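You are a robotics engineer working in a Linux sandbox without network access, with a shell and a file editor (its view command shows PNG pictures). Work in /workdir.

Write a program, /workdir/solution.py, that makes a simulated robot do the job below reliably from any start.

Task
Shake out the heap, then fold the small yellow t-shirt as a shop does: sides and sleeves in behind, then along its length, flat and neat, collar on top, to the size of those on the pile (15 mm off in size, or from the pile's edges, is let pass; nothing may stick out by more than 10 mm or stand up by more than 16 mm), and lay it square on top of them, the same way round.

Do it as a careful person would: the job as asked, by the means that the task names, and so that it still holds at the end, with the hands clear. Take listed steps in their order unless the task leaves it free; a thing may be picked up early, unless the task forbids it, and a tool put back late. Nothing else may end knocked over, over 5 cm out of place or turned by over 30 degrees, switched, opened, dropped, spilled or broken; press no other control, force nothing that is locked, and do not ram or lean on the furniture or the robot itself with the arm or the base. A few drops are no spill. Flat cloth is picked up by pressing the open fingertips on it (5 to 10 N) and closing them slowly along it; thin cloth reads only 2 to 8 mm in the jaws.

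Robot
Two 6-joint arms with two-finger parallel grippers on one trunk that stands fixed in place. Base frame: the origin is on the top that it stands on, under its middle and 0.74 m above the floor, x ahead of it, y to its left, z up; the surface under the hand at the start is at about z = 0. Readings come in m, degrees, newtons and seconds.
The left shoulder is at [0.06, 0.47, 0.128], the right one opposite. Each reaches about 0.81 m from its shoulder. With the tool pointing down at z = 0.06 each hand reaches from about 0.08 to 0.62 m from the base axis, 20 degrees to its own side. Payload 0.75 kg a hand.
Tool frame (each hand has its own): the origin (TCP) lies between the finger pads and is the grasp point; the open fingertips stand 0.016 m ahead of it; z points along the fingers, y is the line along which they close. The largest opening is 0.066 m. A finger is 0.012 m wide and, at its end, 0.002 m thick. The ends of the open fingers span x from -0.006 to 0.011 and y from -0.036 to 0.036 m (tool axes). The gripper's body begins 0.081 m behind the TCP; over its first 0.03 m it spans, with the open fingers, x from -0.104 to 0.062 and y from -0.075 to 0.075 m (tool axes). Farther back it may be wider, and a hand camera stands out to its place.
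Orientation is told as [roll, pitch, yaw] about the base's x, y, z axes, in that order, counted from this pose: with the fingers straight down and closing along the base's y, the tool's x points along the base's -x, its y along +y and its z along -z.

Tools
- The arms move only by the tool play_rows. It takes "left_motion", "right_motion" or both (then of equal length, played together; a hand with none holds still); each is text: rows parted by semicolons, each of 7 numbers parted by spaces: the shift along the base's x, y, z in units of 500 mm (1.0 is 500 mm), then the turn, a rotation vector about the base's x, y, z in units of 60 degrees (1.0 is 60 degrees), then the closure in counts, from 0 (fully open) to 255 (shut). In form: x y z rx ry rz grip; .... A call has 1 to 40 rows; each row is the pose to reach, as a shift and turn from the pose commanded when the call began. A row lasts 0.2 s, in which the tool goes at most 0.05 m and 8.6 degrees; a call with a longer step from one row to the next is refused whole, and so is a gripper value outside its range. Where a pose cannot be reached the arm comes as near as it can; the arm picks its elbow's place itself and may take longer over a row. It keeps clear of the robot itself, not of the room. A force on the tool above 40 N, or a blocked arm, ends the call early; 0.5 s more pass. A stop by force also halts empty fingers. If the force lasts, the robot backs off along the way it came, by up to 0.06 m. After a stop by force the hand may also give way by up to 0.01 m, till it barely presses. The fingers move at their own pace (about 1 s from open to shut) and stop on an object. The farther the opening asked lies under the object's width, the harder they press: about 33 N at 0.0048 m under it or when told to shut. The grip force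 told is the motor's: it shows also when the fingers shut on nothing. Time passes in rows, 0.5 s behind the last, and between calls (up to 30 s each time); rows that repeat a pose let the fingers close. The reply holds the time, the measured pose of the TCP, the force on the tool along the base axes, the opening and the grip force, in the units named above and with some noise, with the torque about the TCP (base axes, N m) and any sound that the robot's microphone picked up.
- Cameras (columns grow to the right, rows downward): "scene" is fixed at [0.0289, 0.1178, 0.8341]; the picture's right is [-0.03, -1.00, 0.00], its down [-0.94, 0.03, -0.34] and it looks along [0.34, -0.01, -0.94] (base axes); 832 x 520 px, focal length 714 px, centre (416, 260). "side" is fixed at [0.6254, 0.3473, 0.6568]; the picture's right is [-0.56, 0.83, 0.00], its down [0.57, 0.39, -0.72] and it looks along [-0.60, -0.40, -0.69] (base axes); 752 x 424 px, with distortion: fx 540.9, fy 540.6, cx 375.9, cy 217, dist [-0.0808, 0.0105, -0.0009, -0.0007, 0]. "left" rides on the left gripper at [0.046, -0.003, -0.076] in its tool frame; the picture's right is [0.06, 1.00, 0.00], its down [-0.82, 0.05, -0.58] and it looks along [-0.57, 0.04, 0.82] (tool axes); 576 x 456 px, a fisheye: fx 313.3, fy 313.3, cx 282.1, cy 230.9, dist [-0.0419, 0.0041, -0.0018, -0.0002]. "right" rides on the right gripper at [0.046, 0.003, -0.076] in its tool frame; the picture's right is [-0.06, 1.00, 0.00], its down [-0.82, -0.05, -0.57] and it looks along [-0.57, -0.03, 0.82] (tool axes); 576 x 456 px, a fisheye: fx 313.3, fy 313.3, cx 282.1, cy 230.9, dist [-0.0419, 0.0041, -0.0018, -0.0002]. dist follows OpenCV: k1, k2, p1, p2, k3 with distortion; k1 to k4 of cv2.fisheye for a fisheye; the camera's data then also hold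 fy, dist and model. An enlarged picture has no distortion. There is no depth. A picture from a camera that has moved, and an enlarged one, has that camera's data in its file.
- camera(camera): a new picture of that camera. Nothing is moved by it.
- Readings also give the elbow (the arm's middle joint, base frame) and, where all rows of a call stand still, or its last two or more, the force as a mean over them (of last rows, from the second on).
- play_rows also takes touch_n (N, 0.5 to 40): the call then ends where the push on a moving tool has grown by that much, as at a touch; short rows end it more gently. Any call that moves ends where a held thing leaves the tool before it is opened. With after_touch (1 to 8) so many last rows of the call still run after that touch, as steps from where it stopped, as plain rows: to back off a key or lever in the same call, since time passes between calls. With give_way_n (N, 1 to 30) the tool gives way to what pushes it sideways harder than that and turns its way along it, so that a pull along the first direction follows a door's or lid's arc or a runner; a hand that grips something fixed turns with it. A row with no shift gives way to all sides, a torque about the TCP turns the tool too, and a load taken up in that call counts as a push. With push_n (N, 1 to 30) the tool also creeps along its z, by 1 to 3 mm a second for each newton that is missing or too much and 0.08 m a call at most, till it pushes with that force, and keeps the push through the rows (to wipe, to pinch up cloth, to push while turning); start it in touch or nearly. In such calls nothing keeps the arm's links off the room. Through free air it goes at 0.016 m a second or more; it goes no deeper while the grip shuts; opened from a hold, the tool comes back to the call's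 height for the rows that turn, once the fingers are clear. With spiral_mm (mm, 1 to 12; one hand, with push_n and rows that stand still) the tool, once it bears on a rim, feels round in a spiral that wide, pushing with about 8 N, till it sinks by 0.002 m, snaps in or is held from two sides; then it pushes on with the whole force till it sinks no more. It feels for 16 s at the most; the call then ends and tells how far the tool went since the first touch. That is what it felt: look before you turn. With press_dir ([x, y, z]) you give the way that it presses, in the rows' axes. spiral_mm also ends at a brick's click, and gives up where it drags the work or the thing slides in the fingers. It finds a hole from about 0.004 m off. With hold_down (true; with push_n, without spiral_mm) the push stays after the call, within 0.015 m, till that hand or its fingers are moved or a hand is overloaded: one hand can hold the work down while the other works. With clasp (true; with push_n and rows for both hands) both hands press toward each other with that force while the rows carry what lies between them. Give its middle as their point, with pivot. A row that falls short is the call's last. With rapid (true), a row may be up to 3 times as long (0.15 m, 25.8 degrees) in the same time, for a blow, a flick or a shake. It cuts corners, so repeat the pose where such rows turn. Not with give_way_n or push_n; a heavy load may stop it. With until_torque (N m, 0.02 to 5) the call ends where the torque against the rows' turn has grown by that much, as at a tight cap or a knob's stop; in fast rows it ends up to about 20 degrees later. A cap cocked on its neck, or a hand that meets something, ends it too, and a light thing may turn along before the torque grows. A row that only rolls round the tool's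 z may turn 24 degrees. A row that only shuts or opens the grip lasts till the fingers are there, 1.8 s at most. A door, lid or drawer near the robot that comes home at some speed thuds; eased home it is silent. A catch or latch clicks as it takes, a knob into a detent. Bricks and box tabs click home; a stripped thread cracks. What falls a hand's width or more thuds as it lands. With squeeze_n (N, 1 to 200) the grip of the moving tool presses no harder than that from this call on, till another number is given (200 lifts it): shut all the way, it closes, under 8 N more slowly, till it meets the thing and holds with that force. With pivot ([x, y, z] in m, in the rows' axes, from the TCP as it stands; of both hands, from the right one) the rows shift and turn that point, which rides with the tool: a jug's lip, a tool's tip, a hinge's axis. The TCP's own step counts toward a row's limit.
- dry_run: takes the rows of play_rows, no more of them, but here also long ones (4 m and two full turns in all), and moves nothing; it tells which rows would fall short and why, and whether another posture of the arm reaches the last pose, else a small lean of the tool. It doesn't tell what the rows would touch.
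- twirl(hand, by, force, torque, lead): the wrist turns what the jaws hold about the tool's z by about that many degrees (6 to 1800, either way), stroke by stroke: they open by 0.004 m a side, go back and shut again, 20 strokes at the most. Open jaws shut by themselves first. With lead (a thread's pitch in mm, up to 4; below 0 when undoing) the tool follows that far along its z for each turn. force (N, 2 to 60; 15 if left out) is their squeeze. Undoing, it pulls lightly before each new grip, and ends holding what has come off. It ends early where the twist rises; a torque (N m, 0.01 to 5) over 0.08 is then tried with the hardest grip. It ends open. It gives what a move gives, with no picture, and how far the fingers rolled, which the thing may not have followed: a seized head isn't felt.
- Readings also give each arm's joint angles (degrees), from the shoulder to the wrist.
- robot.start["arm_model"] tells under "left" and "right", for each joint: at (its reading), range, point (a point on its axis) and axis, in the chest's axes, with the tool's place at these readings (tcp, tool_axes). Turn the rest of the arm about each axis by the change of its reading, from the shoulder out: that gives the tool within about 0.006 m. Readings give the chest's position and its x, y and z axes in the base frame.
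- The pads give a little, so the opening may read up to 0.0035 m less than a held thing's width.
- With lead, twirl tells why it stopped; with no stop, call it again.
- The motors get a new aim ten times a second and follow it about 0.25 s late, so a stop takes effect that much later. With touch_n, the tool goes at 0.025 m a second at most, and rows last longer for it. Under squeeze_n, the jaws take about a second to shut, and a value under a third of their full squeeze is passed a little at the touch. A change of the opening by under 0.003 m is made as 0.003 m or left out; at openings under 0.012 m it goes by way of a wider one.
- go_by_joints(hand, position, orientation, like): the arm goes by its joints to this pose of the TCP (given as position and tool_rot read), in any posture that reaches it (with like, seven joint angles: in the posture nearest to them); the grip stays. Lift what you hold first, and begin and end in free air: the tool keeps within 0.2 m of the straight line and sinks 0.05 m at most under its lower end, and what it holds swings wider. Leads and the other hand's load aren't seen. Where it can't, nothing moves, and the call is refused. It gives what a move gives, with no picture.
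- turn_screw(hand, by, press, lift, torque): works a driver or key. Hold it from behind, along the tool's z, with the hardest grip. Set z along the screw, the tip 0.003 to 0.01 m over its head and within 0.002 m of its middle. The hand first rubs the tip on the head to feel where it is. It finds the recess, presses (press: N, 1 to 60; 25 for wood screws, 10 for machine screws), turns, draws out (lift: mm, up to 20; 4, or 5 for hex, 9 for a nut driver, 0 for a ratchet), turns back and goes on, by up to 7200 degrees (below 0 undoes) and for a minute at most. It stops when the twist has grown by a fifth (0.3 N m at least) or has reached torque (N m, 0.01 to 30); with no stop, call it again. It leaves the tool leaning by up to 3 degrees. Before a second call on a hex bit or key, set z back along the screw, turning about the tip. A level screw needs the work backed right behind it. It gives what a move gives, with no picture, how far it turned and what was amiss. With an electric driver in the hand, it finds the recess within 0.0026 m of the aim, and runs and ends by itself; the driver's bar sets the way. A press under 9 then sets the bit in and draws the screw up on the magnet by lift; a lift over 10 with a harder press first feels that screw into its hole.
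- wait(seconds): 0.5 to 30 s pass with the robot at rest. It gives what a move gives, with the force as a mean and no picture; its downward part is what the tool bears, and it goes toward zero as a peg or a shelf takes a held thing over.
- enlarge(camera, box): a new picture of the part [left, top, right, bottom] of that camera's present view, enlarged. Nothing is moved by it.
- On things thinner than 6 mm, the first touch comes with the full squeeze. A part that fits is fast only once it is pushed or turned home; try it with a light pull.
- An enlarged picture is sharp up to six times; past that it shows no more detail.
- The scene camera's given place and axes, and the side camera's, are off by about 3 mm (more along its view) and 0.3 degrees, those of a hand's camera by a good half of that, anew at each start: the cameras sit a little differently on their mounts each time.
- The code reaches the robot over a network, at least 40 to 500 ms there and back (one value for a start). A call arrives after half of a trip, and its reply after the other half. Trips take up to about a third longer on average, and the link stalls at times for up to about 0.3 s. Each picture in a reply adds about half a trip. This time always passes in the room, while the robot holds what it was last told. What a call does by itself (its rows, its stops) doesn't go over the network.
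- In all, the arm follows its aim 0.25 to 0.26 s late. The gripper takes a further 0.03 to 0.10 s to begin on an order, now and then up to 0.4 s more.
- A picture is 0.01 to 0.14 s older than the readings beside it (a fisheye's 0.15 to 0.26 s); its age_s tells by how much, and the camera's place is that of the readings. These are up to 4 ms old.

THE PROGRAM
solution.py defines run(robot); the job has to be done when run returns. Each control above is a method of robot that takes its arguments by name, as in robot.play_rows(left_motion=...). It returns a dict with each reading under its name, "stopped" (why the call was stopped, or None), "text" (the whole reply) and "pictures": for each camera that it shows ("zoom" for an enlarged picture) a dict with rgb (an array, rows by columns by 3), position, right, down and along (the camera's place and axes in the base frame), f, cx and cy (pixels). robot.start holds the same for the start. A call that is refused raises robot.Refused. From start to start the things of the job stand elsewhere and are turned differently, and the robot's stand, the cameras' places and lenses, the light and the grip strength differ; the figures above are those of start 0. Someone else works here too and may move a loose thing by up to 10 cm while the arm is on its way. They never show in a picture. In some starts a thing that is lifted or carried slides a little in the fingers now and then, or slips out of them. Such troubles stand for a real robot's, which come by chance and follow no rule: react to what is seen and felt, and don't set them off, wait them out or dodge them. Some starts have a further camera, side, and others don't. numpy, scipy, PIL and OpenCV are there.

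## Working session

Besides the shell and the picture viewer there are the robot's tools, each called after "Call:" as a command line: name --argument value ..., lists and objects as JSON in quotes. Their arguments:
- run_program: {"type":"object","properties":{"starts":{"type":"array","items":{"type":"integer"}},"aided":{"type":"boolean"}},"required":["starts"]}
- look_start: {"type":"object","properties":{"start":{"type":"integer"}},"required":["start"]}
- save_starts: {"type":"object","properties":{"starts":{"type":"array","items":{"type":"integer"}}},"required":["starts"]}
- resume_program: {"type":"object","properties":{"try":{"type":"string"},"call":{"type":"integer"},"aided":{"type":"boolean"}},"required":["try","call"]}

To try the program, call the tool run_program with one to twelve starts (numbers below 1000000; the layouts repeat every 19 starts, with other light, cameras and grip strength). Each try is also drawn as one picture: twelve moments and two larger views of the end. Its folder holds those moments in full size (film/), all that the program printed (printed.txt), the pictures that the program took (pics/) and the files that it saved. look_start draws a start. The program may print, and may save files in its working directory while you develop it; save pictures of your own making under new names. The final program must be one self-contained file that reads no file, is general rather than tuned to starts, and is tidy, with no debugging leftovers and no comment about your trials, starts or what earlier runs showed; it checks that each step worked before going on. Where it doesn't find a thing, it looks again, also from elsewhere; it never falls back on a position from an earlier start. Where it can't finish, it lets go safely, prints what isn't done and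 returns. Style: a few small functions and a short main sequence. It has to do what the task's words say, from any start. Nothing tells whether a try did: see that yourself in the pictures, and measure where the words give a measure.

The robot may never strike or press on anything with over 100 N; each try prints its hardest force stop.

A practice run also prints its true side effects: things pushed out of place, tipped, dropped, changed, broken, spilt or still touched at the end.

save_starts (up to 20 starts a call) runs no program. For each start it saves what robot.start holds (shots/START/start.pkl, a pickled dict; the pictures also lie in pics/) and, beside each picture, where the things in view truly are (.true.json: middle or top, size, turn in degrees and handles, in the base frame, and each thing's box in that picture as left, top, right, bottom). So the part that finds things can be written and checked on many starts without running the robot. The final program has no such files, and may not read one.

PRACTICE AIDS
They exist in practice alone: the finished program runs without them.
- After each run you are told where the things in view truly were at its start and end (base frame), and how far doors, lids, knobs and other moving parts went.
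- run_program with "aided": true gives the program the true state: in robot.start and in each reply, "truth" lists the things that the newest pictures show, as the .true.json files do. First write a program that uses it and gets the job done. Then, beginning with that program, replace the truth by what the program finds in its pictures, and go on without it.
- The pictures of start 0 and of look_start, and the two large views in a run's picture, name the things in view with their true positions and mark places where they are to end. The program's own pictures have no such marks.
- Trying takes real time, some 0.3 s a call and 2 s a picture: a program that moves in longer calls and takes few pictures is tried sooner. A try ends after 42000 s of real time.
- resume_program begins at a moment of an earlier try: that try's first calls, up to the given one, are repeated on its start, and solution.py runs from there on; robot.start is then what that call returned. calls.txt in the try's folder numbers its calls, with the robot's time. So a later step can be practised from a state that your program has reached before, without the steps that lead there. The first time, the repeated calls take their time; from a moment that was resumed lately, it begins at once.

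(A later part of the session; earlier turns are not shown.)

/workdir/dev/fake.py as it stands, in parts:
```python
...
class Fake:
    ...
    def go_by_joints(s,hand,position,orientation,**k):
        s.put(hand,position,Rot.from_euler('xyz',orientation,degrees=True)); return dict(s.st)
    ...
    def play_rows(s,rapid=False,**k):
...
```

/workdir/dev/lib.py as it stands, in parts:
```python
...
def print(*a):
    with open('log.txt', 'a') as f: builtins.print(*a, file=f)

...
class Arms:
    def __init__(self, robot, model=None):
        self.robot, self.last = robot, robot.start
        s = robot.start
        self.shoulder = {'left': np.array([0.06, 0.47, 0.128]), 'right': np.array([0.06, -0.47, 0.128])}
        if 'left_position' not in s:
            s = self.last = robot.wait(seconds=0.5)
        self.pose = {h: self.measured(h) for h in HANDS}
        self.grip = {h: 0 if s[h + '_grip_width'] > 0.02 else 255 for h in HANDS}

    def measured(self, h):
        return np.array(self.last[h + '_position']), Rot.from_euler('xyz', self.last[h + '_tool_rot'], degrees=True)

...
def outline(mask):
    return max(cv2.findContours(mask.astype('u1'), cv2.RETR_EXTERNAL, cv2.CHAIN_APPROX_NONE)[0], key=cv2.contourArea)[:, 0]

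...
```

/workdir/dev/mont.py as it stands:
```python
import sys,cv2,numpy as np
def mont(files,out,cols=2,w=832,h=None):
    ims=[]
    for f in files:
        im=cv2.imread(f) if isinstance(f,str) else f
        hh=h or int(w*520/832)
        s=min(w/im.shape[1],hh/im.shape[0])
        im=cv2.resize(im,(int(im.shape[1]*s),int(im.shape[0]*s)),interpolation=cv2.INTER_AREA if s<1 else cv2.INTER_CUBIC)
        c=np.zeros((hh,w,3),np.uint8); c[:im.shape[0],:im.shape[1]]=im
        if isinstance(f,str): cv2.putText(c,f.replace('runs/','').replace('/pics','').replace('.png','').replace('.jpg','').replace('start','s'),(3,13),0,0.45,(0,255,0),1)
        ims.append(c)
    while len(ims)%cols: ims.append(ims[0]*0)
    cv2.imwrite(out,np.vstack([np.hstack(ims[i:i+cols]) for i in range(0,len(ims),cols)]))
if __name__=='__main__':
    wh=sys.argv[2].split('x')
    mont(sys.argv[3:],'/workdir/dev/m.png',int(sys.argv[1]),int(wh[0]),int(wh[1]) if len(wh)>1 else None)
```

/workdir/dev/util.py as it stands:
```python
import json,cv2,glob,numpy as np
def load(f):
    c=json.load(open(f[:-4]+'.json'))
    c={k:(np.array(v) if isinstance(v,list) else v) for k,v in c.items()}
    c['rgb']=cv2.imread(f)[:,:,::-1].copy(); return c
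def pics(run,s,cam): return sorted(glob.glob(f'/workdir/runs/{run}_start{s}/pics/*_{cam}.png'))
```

View /workdir/dev/m.png

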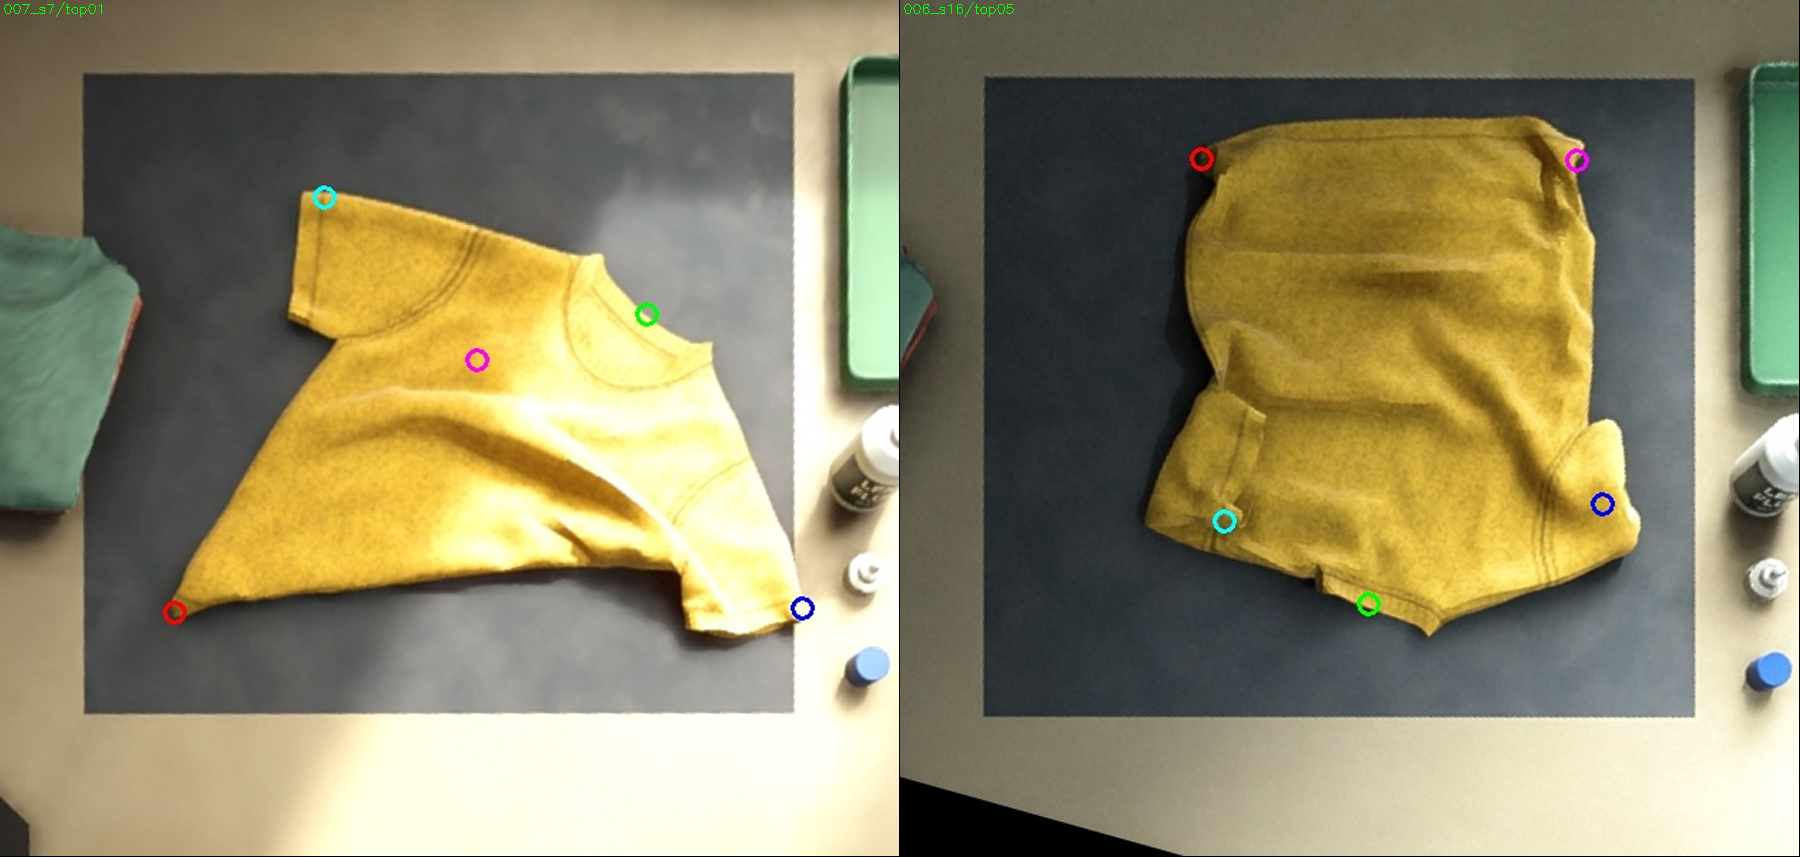

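```bash
cd /workdir && head -24 runs/006_start16/log.txt | cut -c1-330; python - <<'E'
import json,glob,numpy as np
for i in range(19):
    T=[t for f in glob.glob(f'shots/{i}/pics/*.true.json') for t in json.load(open(f))['things'] if 'folded green' in t['name']]
    if not T: print(i,'-'); continue
    t=T[0]; a=np.radians(t['yaw']+90); d=np.array([np.cos(a),np.sin(a)]); n=np.array([-d[1],d[0]]); c=np.array(t['centre'][:2])
    cs=np.array([c+s*.1*d+k*.09*n for s in(-1,1) for k in(-1,1)]); e=c-.1*d
    print(i,c,round(t['yaw']+90),'miny',np.round(cs[np.argmin(cs[:,1])],3),'edge',np.round(e,3),'rad',round(np.linalg.norm(e-[.06,.47]),3))
E
```

```text
[1.9s real 1] jump
     left cmd [0.2 0.4 0.2] err mm [ 0.1  0.3 -0.7] F [2.7, -2.4, 2.7] w 0.066 0.0
[4.2s real 3] jump
     right cmd [ 0.2  -0.28  0.2 ] err mm [ 0.4 -0.3 -2.7] F [2.2, 3.2, 2.5] w 0.066 0.0
   truth [[0.316, 0.096, 0.001], [0.286, 0.022, 0.002], [0.274, 0.07, 0.005], [0.394, 0.146, 0.008]] neck [0.237, 0.109, 0.002] open 0.25 top 0.077 {'centre': [0.346, 0.108, 0.025], 'corners': [[0.242, 0.14, 0.022], [0.291, 0.013, 0.005], [0.392, 0.014, 0.007], [0.433, 0.202, 0.013]]}
[7.3s real 13] down (11 rows)
     left cmd [0.4295 0.1924 0.019 ] err mm [-0.4  0.7  0.7] F [1.0, -0.3, 8.1] w 0.048 0.1
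[9.3s real 58] pinch (3 rows)
     left cmd [0.4295 0.1924 0.019 ] err mm [-3.  -3.1  0.1] F [-2.0, 1.0, 8.9] w 0.0032 33.0
[14.2s real 142] lift (21 rows)
     left cmd [ 0.2  -0.11  0.5 ] err mm [ 1.4 -2.9 -7.7] F [0.5, -3.0, 2.7] w 0.0029 32.9
[22.2s real 240] lay (34 rows)
     left cmd [0.2 0.4 0.2] err mm [ 2.7  0.9 -0.1] F [3.0, -1.0, 1.8] w 0.0501 0.1
   truth [[0.381, 0.05, 0.029], [0.264, -0.003, 0.012], [0.294, -0.055, 0.001], [0.578, 0.199, 0.001]] neck [0.401, 0.137, 0.003] open 0.41 top 0.048 {'centre': [0.429, 0.074, 0.012], 'corners': [[0.264, -0.003, 0.012], [0.378, -0.085, 0.008], [0.592, 0.21, 0.01], [0.577, 0.228, 0.012]]}
[25.9s real 247] down (14 rows)
     left cmd [ 0.3059 -0.0559  0.019 ] err mm [-1.4  3.   1.3] F [-5.8, 13.9, 7.1] w 0.0471 0.0
[28.4s real 294] pinch (3 rows)
     left cmd [ 0.3059 -0.0559  0.019 ] err mm [5.8 5.5 1.1] F [-4.1, 11.6, 6.5] w 0.0029 33.0
[33.0s real 367] lift (20 rows)
     left cmd [ 0.2  -0.11  0.5 ] err mm [ 0.9 -1.6 -3.6] F [-1.1, -1.8, 3.1] w 0.0027 33.1
[41.1s real 465] lay (34 rows)
     left cmd [0.2 0.4 0.2] err mm [3.  1.7 0.4] F [2.5, -1.9, 2.6] w 0.0507 0.1
   truth [[0.292, -0.014, 0.002], [0.376, 0.035, 0.011], [0.576, 0.208, 0.014], [0.302, -0.094, 0.001]] neck [0.399, 0.111, 0.012] open 0.35 top 0.045 {'centre': [0.424, 0.052, 0.017], 'corners': [[0.289, -0.095, 0.008], [0.355, -0.11, 0.005], [0.59, 0.211, 0.002], [0.556, 0.221, 0.008]]}
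[45.0s real 477] down (15 rows)
0 [0.339 0.412] -35 miny [0.369 0.281] edge [0.257 0.469] rad 0.197
1 [0.355 0.475] -24 miny [0.41  0.352] edge [0.264 0.516] rad 0.209
2 [0.373 0.451] -13 miny [0.45  0.341] edge [0.276 0.473] rad 0.216
3 [0.324 0.409] -15 miny [0.397 0.296] edge [0.227 0.435] rad 0.171
4 [0.398 0.424] 26 miny [0.348 0.299] edge [0.308 0.38 ] rad 0.264
5 [0.328 0.386] 25 miny [0.275 0.262] edge [0.237 0.344] rad 0.218
6 [0.3   0.453] -12 miny [0.379 0.344] edge [0.202 0.474] rad 0.142
7 [0.416 0.385] -14 miny [0.491 0.273] edge [0.319 0.409] rad 0.266
8 [0.417 0.479] 1 miny [0.319 0.387] edge [0.317 0.477] rad 0.257
9 [0.323 0.438] 11 miny [0.242 0.331] edge [0.225 0.419] rad 0.173
10 [0.396 0.43 ] 30 miny [0.354 0.302] edge [0.309 0.38 ] rad 0.265
11 [0.332 0.452] -11 miny [0.413 0.345] edge [0.234 0.471] rad 0.174
12 [0.322 0.454] -5 miny [0.414 0.356] edge [0.222 0.463] rad 0.163
13 [0.416 0.441] -32 miny [0.453 0.312] edge [0.331 0.494] rad 0.272
14 [0.318 0.465] -12 miny [0.397 0.356] edge [0.22  0.486] rad 0.161
15 [0.385 0.462] -15 miny [0.458 0.349] edge [0.288 0.488] rad 0.229
16 [0.434 0.466] -24 miny [0.489 0.343] edge [0.343 0.507] rad 0.285
17 [0.347 0.374] 23 miny [0.29  0.252] edge [0.255 0.335] rad 0.237
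18 [0.339 0.39 ] -15 miny [0.412 0.277] edge [0.242 0.416] rad 0.19
```

```bash
cd /workdir && cat > /tmp/o.py <<'E'
import numpy as np,itertools
L=np.array([.06,.47]);R=np.array([.06,-.47])
half=np.array([(0.05,0),(0.125,-0.042),(0.232,-0.105),(0.184,-0.178),(0.145,-0.385)])+[0,.19]
O=np.vstack([half,half*[-1,1]])
for sg in(1,-1):
  for xmin in(.10,.14,.17):
    best=[]
    for a,cx,cy in itertools.product(range(70,150,5),np.arange(.28,.42,.01),np.arange(0,.12,.01)):
        e=np.array([np.cos(np.radians(a)),np.sin(np.radians(a))]);n=np.array([e[1],-e[0]]);d=sg*e;c=np.array([cx,cy])
        P=lambda u,v:c+u*n+v*d
        o=c+O[:,:1]*n+O[:,1:]*d
        if o[:,1].min()<-.165 or o[:,1].max()>.255 or o[:,0].min()<xmin: continue
        top,bot=(L,R) if sg>0 else (R,L)
        r=[np.linalg.norm(P(.2,.07)-top),np.linalg.norm(P(.135,-.18)-bot),np.linalg.norm(P(-.075,.16*sg)-R),np.linalg.norm(P(.075,-.16*sg)-L),np.linalg.norm(P(.16,-.15*sg)-L)-.02]
        best.append((round(max(r),3),a,round(cx,2),round(cy,2),np.round(r,3)))
    best.sort(key=lambda b:b[0]);print(sg,xmin,best[0])
E
python /tmp/o.py
```

```text
1 0.1 (np.float64(0.7), 95, np.float64(0.34), np.float64(0.05), array([0.578, 0.556, 0.7  , 0.681, 0.696]))
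1 0.14 (np.float64(0.721), 95, np.float64(0.38), np.float64(0.06), array([0.606, 0.594, 0.721, 0.696, 0.715]))
1 0.17 (np.float64(0.735), 95, np.float64(0.41), np.float64(0.06), array([0.632, 0.618, 0.731, 0.714, 0.735]))
-1 0.1 (np.float64(0.698), 95, np.float64(0.33), np.float64(0.04), array([0.66 , 0.456, 0.687, 0.684, 0.698]))
-1 0.14 (np.float64(0.723), 95, np.float64(0.37), np.float64(0.04), array([0.689, 0.491, 0.699, 0.706, 0.723]))
-1 0.17 (np.float64(0.743), 90, np.float64(0.41), np.float64(0.06), array([0.717, 0.537, 0.743, 0.711, 0.737]))
```

```bash
cd /workdir
cat > dev/core.py <<'E'
import cv2
import numpy as np
from scipy import ndimage, optimize
from scipy.spatial.transform import Rotation as Rot

HANDS = ('left', 'right')
SIDE = {'left': 1, 'right': -1}
DOWN = np.array([0.0, 0.0, -1.0])
TIP = 0.016                      # fingertips ahead of the TCP
UPPER, FORE, HAND = 0.306, 0.30, 0.20
JAWS = 0.066


class Mishap(Exception):
    """A step did not go as planned."""


# ---------------------------------------------------------------- geometry

def unit(v):
    return np.asarray(v, float) / (np.linalg.norm(v, axis=-1, keepdims=True) + 1e-12)


def dist(a, b):
    return np.linalg.norm(np.subtract(a, b), axis=-1)


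def heading(v):
    return np.degrees(np.arctan2(v[1], v[0]))


def toward(deg):
    return np.array([np.cos(np.radians(deg)), np.sin(np.radians(deg))])


def near_angle(deg, to, period=360):
    return to + (deg - to + period / 2) % period - period / 2


def placed(frame, points):
    """Points given as (ahead, left) in a frame (x, y, heading), in the base frame."""
    return np.asarray(points) @ [toward(frame[2]), toward(frame[2] + 90)] + frame[:2]


def within(frame, points):
    return (np.asarray(points) - frame[:2]) @ np.transpose([toward(frame[2]), toward(frame[2] + 90)])


def dotted(corners, gap=0.01):
    return np.vstack([np.linspace(a, b, max(1, round(dist(a, b) / gap)), endpoint=False)
                      for a, b in zip(corners[:-1], corners[1:])])


# ---------------------------------------------------------------- arms

def spot(xy, z, yaw, tilt=(0, 0)):
    """A waypoint: the fingertips' place, the yaw, and the way the fingers lean (degrees along x, y)."""
    return np.array([xy[0], xy[1], z, yaw, tilt[0], tilt[1]], float)


def tilted(tilt):
    return Rot.from_rotvec(np.asarray(tilt) @ [[0, -1, 0], [1, 0, 0]], degrees=True)


class Arms:
    """Moves the fingertips along waypoints, leaning the tool outward as far as the reach needs."""

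    def __init__(self, robot):
        self.robot, self.reading = robot, robot.start
        self.shoulder = {h: np.add(robot.start['chest position'], robot.start['arm_model'][h]['point'][1])
                         for h in HANDS}
        self.gap = {h: JAWS for h in HANDS}
        self.pose, self.spot = {}, {}
        for h in HANDS:
            self.take_reading(h)

    def take_reading(self, h):
        p, rot = np.array(self.reading[h + '_position']), Rot.from_euler('xyz', self.reading[h + '_tool_rot'], True)
        z = rot.apply(DOWN)
        tilt = unit(z[:2]) * np.degrees(np.arccos(min(1, -z[2])))
        yaw = (tilted(tilt).inv() * rot).as_rotvec(degrees=True)[2]
        tips = p + TIP * z
        self.pose[h], self.spot[h] = (p, rot), spot(tips, tips[2], near_angle(yaw, self.azimuth(h, p)), tilt)

    def azimuth(self, h, xy):
        return heading(xy[:2] - self.shoulder[h][:2])

    def radius(self, h, xy):
        return dist(xy[:2], self.shoulder[h][:2])

    def pose_at(self, h, w):
        rots = tilted(w[4:] + np.arange(0, 100, 0.5)[:, None] * toward(self.azimuth(h, w)))
        z = rots.apply(DOWN)
        wrist = w[:3] - (HAND + TIP) * z - self.shoulder[h]
        d = np.linalg.norm(wrist, axis=1)
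        rise = np.arcsin(wrist[:, 2] / d) + np.arccos(np.minimum(1, (UPPER ** 2 + d ** 2 - FORE ** 2) / (2 * UPPER * d)))
        elbow = UPPER * np.c_[unit(wrist[:, :2]) * np.cos(rise)[:, None], np.sin(rise)]
        beyond = np.maximum(0, d - 0.585)
        k = np.argmin(beyond + ((unit(wrist - elbow) * z).sum(1) < -0.5))
        return w[:3] - TIP * z[k] - beyond[k] * unit(wrist[k]), rots[k] * Rot.from_euler('z', w[3], True)

    def play(self, rows, **options):
        """rows: for each hand a list of (waypoint, opening)."""
        for first in range(0, len(next(iter(rows.values()))), 40):
            motions = {}
            for h in rows:
                (p0, rot0), lines = self.pose[h], []
                for self.spot[h], self.gap[h] in rows[h][first:first + 40]:
                    p, rot = self.pose[h] = self.pose_at(h, self.spot[h])
                    numbers = [*(p - p0) / 0.5, *(rot * rot0.inv()).as_rotvec(degrees=True) / 60]
                    lines.append(' '.join(f'{v:.5f}' for v in numbers) + f' {255 * (1 - self.gap[h] / JAWS):.0f}')
                motions[h + '_motion'] = '; '.join(lines)
            self.reading = self.robot.play_rows(**motions, **options)
            if self.reading['stopped'] or 'out of reach' in self.reading['text']:
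                for h in rows:
                    self.take_reading(h)
            if self.reading['stopped']:
                raise Mishap(self.reading['stopped'])

    def move(self, ways, step=0.045, gap=None, **options):
        """ways: for each hand as many waypoints; step: the longest row, for all legs or leg by leg."""
        rows = {h: [self.spot[h]] for h in ways}
        most = np.radians(24 if options.get('rapid') else 8)
        for leg, longest in enumerate(np.broadcast_to(step, len(next(iter(ways.values()))))):
            for n in range(1, 80):
                lines = {h: np.linspace(rows[h][-1], ways[h][leg], n + 1) for h in ways}
                poses = [[self.pose_at(h, w) for w in lines[h]] for h in ways]
                if all(dist(a[0], b[0]) <= longest and (b[1] * a[1].inv()).magnitude() <= most
                       for line in poses for a, b in zip(line, line[1:])):
                    break
            for h in ways:
                rows[h].extend(lines[h][1:])
        self.play({h: [(w, self.gap[h] if gap is None else gap) for w in rows[h][1:]] for h in ways}, **options)

    def jump(self, h, w):
        p, rot = self.pose[h] = self.pose_at(h, w)
        self.spot[h] = w
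        self.reading = self.robot.go_by_joints(hand=h, position=p.tolist(), orientation=rot.as_euler('xyz', True).tolist())

    def holds(self, h):
        return 0.0008 < self.reading[h + '_grip_width'] and self.gap[h] == 0


PARK = {'left': spot((0.16, 0.42), 0.2, -30), 'right': spot((0.2, -0.3), 0.2, 50)}


def raised(w, z):
    return spot(w, z, w[3], w[4:])


def park(arms, hands=HANDS):
    arms.move({h: [raised(arms.spot[h], max(0.12, arms.spot[h][2])), PARK[h]] for h in hands})


def pinch(arms, spots, gap=0.045, slide=None, force=6):
    """Press the open fingertips on the cloth and shut them, sliding each hand as given meanwhile."""
    arms.move({h: [raised(w, 0.12), raised(w, 0.03), raised(w, 0.003)] for h, w in spots.items()},
              step=[0.048, 0.045, 0.015], gap=gap)
    rows = {}
    for h in spots:
        shift = spot(slide[h] if slide else (0, 0), 0, 0)
        rows[h] = [(arms.spot[h] + shift * t, gap * (1 - t)) for t in (0, 0, 0.25, 0.5, 0.75, 1)]
    arms.play(rows, push_n=force)
    if not all(map(arms.holds, spots)):
        raise Mishap('the fingers caught no cloth')


# ---------------------------------------------------------------- seeing

def project(cam, points):
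    d = np.asarray(points, float) - cam['position']
    x, y, z = d @ cam['right'], d @ cam['down'], d @ cam['along']
    if cam.get('model') == 'fisheye':
        r = np.hypot(x, y) + 1e-9
        a = np.arctan2(r, z)
        s = a * np.polyval([*cam['dist'][::-1], 1], a * a) / r
    else:
        s = 1 / np.maximum(z, 1e-3)
    return np.stack([cam['f'] * x * s + cam['cx'], cam['f'] * y * s + cam['cy']], -1)


MAP_CORNER, MAP_SIZE = np.array([0.70, 0.62]), (860, 660)      # a plan of the table, 1 mm a pixel


def to_map(xy):
    return (MAP_CORNER - xy)[..., ::-1] * 1000


def from_map(uv):
    return MAP_CORNER - np.asarray(uv)[..., ::-1] / 1000


GRID = from_map(np.dstack(np.meshgrid(*map(np.arange, MAP_SIZE))))
ON_MAT = (np.abs(GRID - [0.405, 0.085]) < [0.215, 0.24]).all(-1)


def plan_view(cam, z, grid=GRID):
    uv = project(cam, np.dstack([grid, np.full(grid.shape[:2], z)]))
    return cv2.remap(cam['rgb'], uv.astype('f4'), None, cv2.INTER_LINEAR)


def sample(plan, xy):
    return ndimage.map_coordinates(plan, np.moveaxis(to_map(xy), -1, 0)[::-1], order=1, mode='nearest')


def yellow(rgb, plain):
    """The largest yellow patch; paler and overexposed cloth counts where the ground is plain grey."""
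    r, g, b = cv2.GaussianBlur(rgb, (0, 0), 1).astype('f4').transpose(2, 0, 1)
    tint = (np.minimum(r, g) - b) / (np.maximum(r, g) + 12) * ((g > 0.45 * r) & (g < 1.1 * r))
    sure = tint > 0.38
    maybe = sure | plain & ((tint > 0.24) | (r > 240) & (tint > 0.07))
    maybe = cv2.morphologyEx(maybe.astype('u1'), cv2.MORPH_OPEN, np.ones((3, 3)))
    n, parts = cv2.connectedComponents(cv2.morphologyEx(maybe, cv2.MORPH_CLOSE, np.ones((5, 5))))
    sizes = np.bincount(parts[sure & (parts > 0)], minlength=n)
    return ndimage.binary_fill_holes((parts == np.argmax(sizes)) & (sizes.max() > 2000))


class Patch:
    """A shape on the table: its outline, and the distance from it (negative inside)."""

    def __init__(self, mask):
        self.area = mask.sum() / 1e6
        self.middle = GRID[mask].mean(0)
        self.outline = from_map(max(cv2.findContours(mask.astype('u1'), cv2.RETR_EXTERNAL, cv2.CHAIN_APPROX_NONE)[0], key=len)[:, 0])
        self.field = (ndimage.distance_transform_edt(~mask) - ndimage.distance_transform_edt(mask)) / 1000

    def off(self, xy):
        return sample(self.field, xy)

    def nearest(self, xy):
        return self.outline[np.argmin(dist(self.outline, xy))]

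    def tip(self, score, inset=0.016):
        """A point just inside the outline where the score is highest."""
        end = self.outline[np.argmax(score)]
        return end + inset * unit(GRID[(dist(GRID, end) < 0.035) & (self.field < 0)].mean(0) - end)


# The left half of the flat shirt as (ahead, left) from the top of its collar.
NECK, PEAK, SHOULDER, CUFF_TOP = (-0.011, 0), (0, 0.05), (-0.042, 0.125), (-0.105, 0.232)
CUFF_LOW, ARMPIT, HEM = (-0.178, 0.184), (-0.168, 0.147), (-0.385, 0.145)
HALF = {'collar': dotted([NECK, (-0.008, 0.03), PEAK, (-0.012, 0.06), (-0.02, 0.077)], 0.005),
        'shoulder': dotted([(-0.02, 0.077), SHOULDER, (-0.07, 0.18)]),
        'sleeve': dotted([(-0.07, 0.18), CUFF_TOP, CUFF_LOW, ARMPIT]),
        'side': dotted([ARMPIT, HEM], 0.02),
        'hem': dotted([HEM, (HEM[0], 0)], 0.02)}
PARTS = {(name, s): points * [1, s] for s in (1, -1) for name, points in HALF.items()}
SHIRT = np.vstack(list(PARTS.values()))
AROUND = dotted([(0.015, 0), (0.02, 0.06), (-0.03, 0.15), (-0.1, 0.26), (-0.2, 0.195), (-0.2, 0.17), (-0.41, 0.17), (-0.41, 0)], 0.02)
AROUND = np.vstack([AROUND, AROUND * [1, -1]])


def fit_shirt(patch):
    """The frame in which the flat shirt best matches the outline, and how much of each part matches."""
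    def misfit(angle):
        origins = patch.outline[::6] - placed(np.array([0, 0, angle]), NECK)
        on, around = (patch.off(origins[:, None] + placed(np.array([0, 0, angle]), p)) for p in (SHIRT, AROUND))
        cost = np.minimum(abs(on), 0.015).mean(1) + np.clip(0.008 - around, 0, 0.025).mean(1)
        return cost.min(), *origins[np.argmin(cost)], angle
    first = min(map(misfit, range(-180, 180, 4)))[1:]
    frame = optimize.least_squares(lambda f: patch.off(placed(f, SHIRT)), first, loss='cauchy', f_scale=0.004,
                                   x_scale=[0.01, 0.01, 3]).x
    return frame, {part: np.mean(abs(patch.off(placed(frame, points))) < 0.01) for part, points in PARTS.items()}
E
cat > dev/t4.py <<'E'
import sys,time
from core import *
from util import *
from mont import mont
fs=[f for s in (0,1,3,6,8,9,13,16) for f in pics('006',s,'scene')[1:]]+pics('007',7,'scene')[-1:]
ims=[]
for f in fs:
    top=plan_view(load(f),.004); t=time.time(); P=Patch(yellow(top,ON_MAT)); fr,m=fit_shirt(P); t=time.time()-t
    im=top[:,:,::-1].copy()
    for p in to_map(placed(fr,SHIRT)): cv2.circle(im,tuple(int(v) for v in p),3,(255,0,0),-1)
    sc=np.mean([m[k,s] for k in('collar','shoulder') for s in(1,-1)]); im=im[20:620,230:].copy()
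    cv2.putText(im,f'{sc:.2f} {np.mean(list(m.values())):.2f} A{P.area:.3f}',(5,590),0,1.4,(0,0,255),3); ims.append((sc,im))
print(t,len(ims))
ims.sort(key=lambda x:-x[0]); mont([i for _,i in ims[:18]],'dev/m.png',6,270,257)
E
python dev/t4.py; python -c "
import pickle;print(pickle.load(open('shots/0/start.pkl','rb')).keys())"
```

```text
0.32109761238098145 44
dict_keys(['stopped', 'text', 'time_s', 'left_position', 'left_tool_rot', 'left_ft_force', 'left_wrist_torque', 'left_grip_width', 'left_finger_force', 'left_joint angles', 'left_elbow', 'right_position', 'right_tool_rot', 'right_ft_force', 'right_wrist_torque', 'right_grip_width', 'right_finger_force', 'right_joint angles', 'right_elbow', 'chest position', 'chest axes', 'pictures', 'arm_model'])
```

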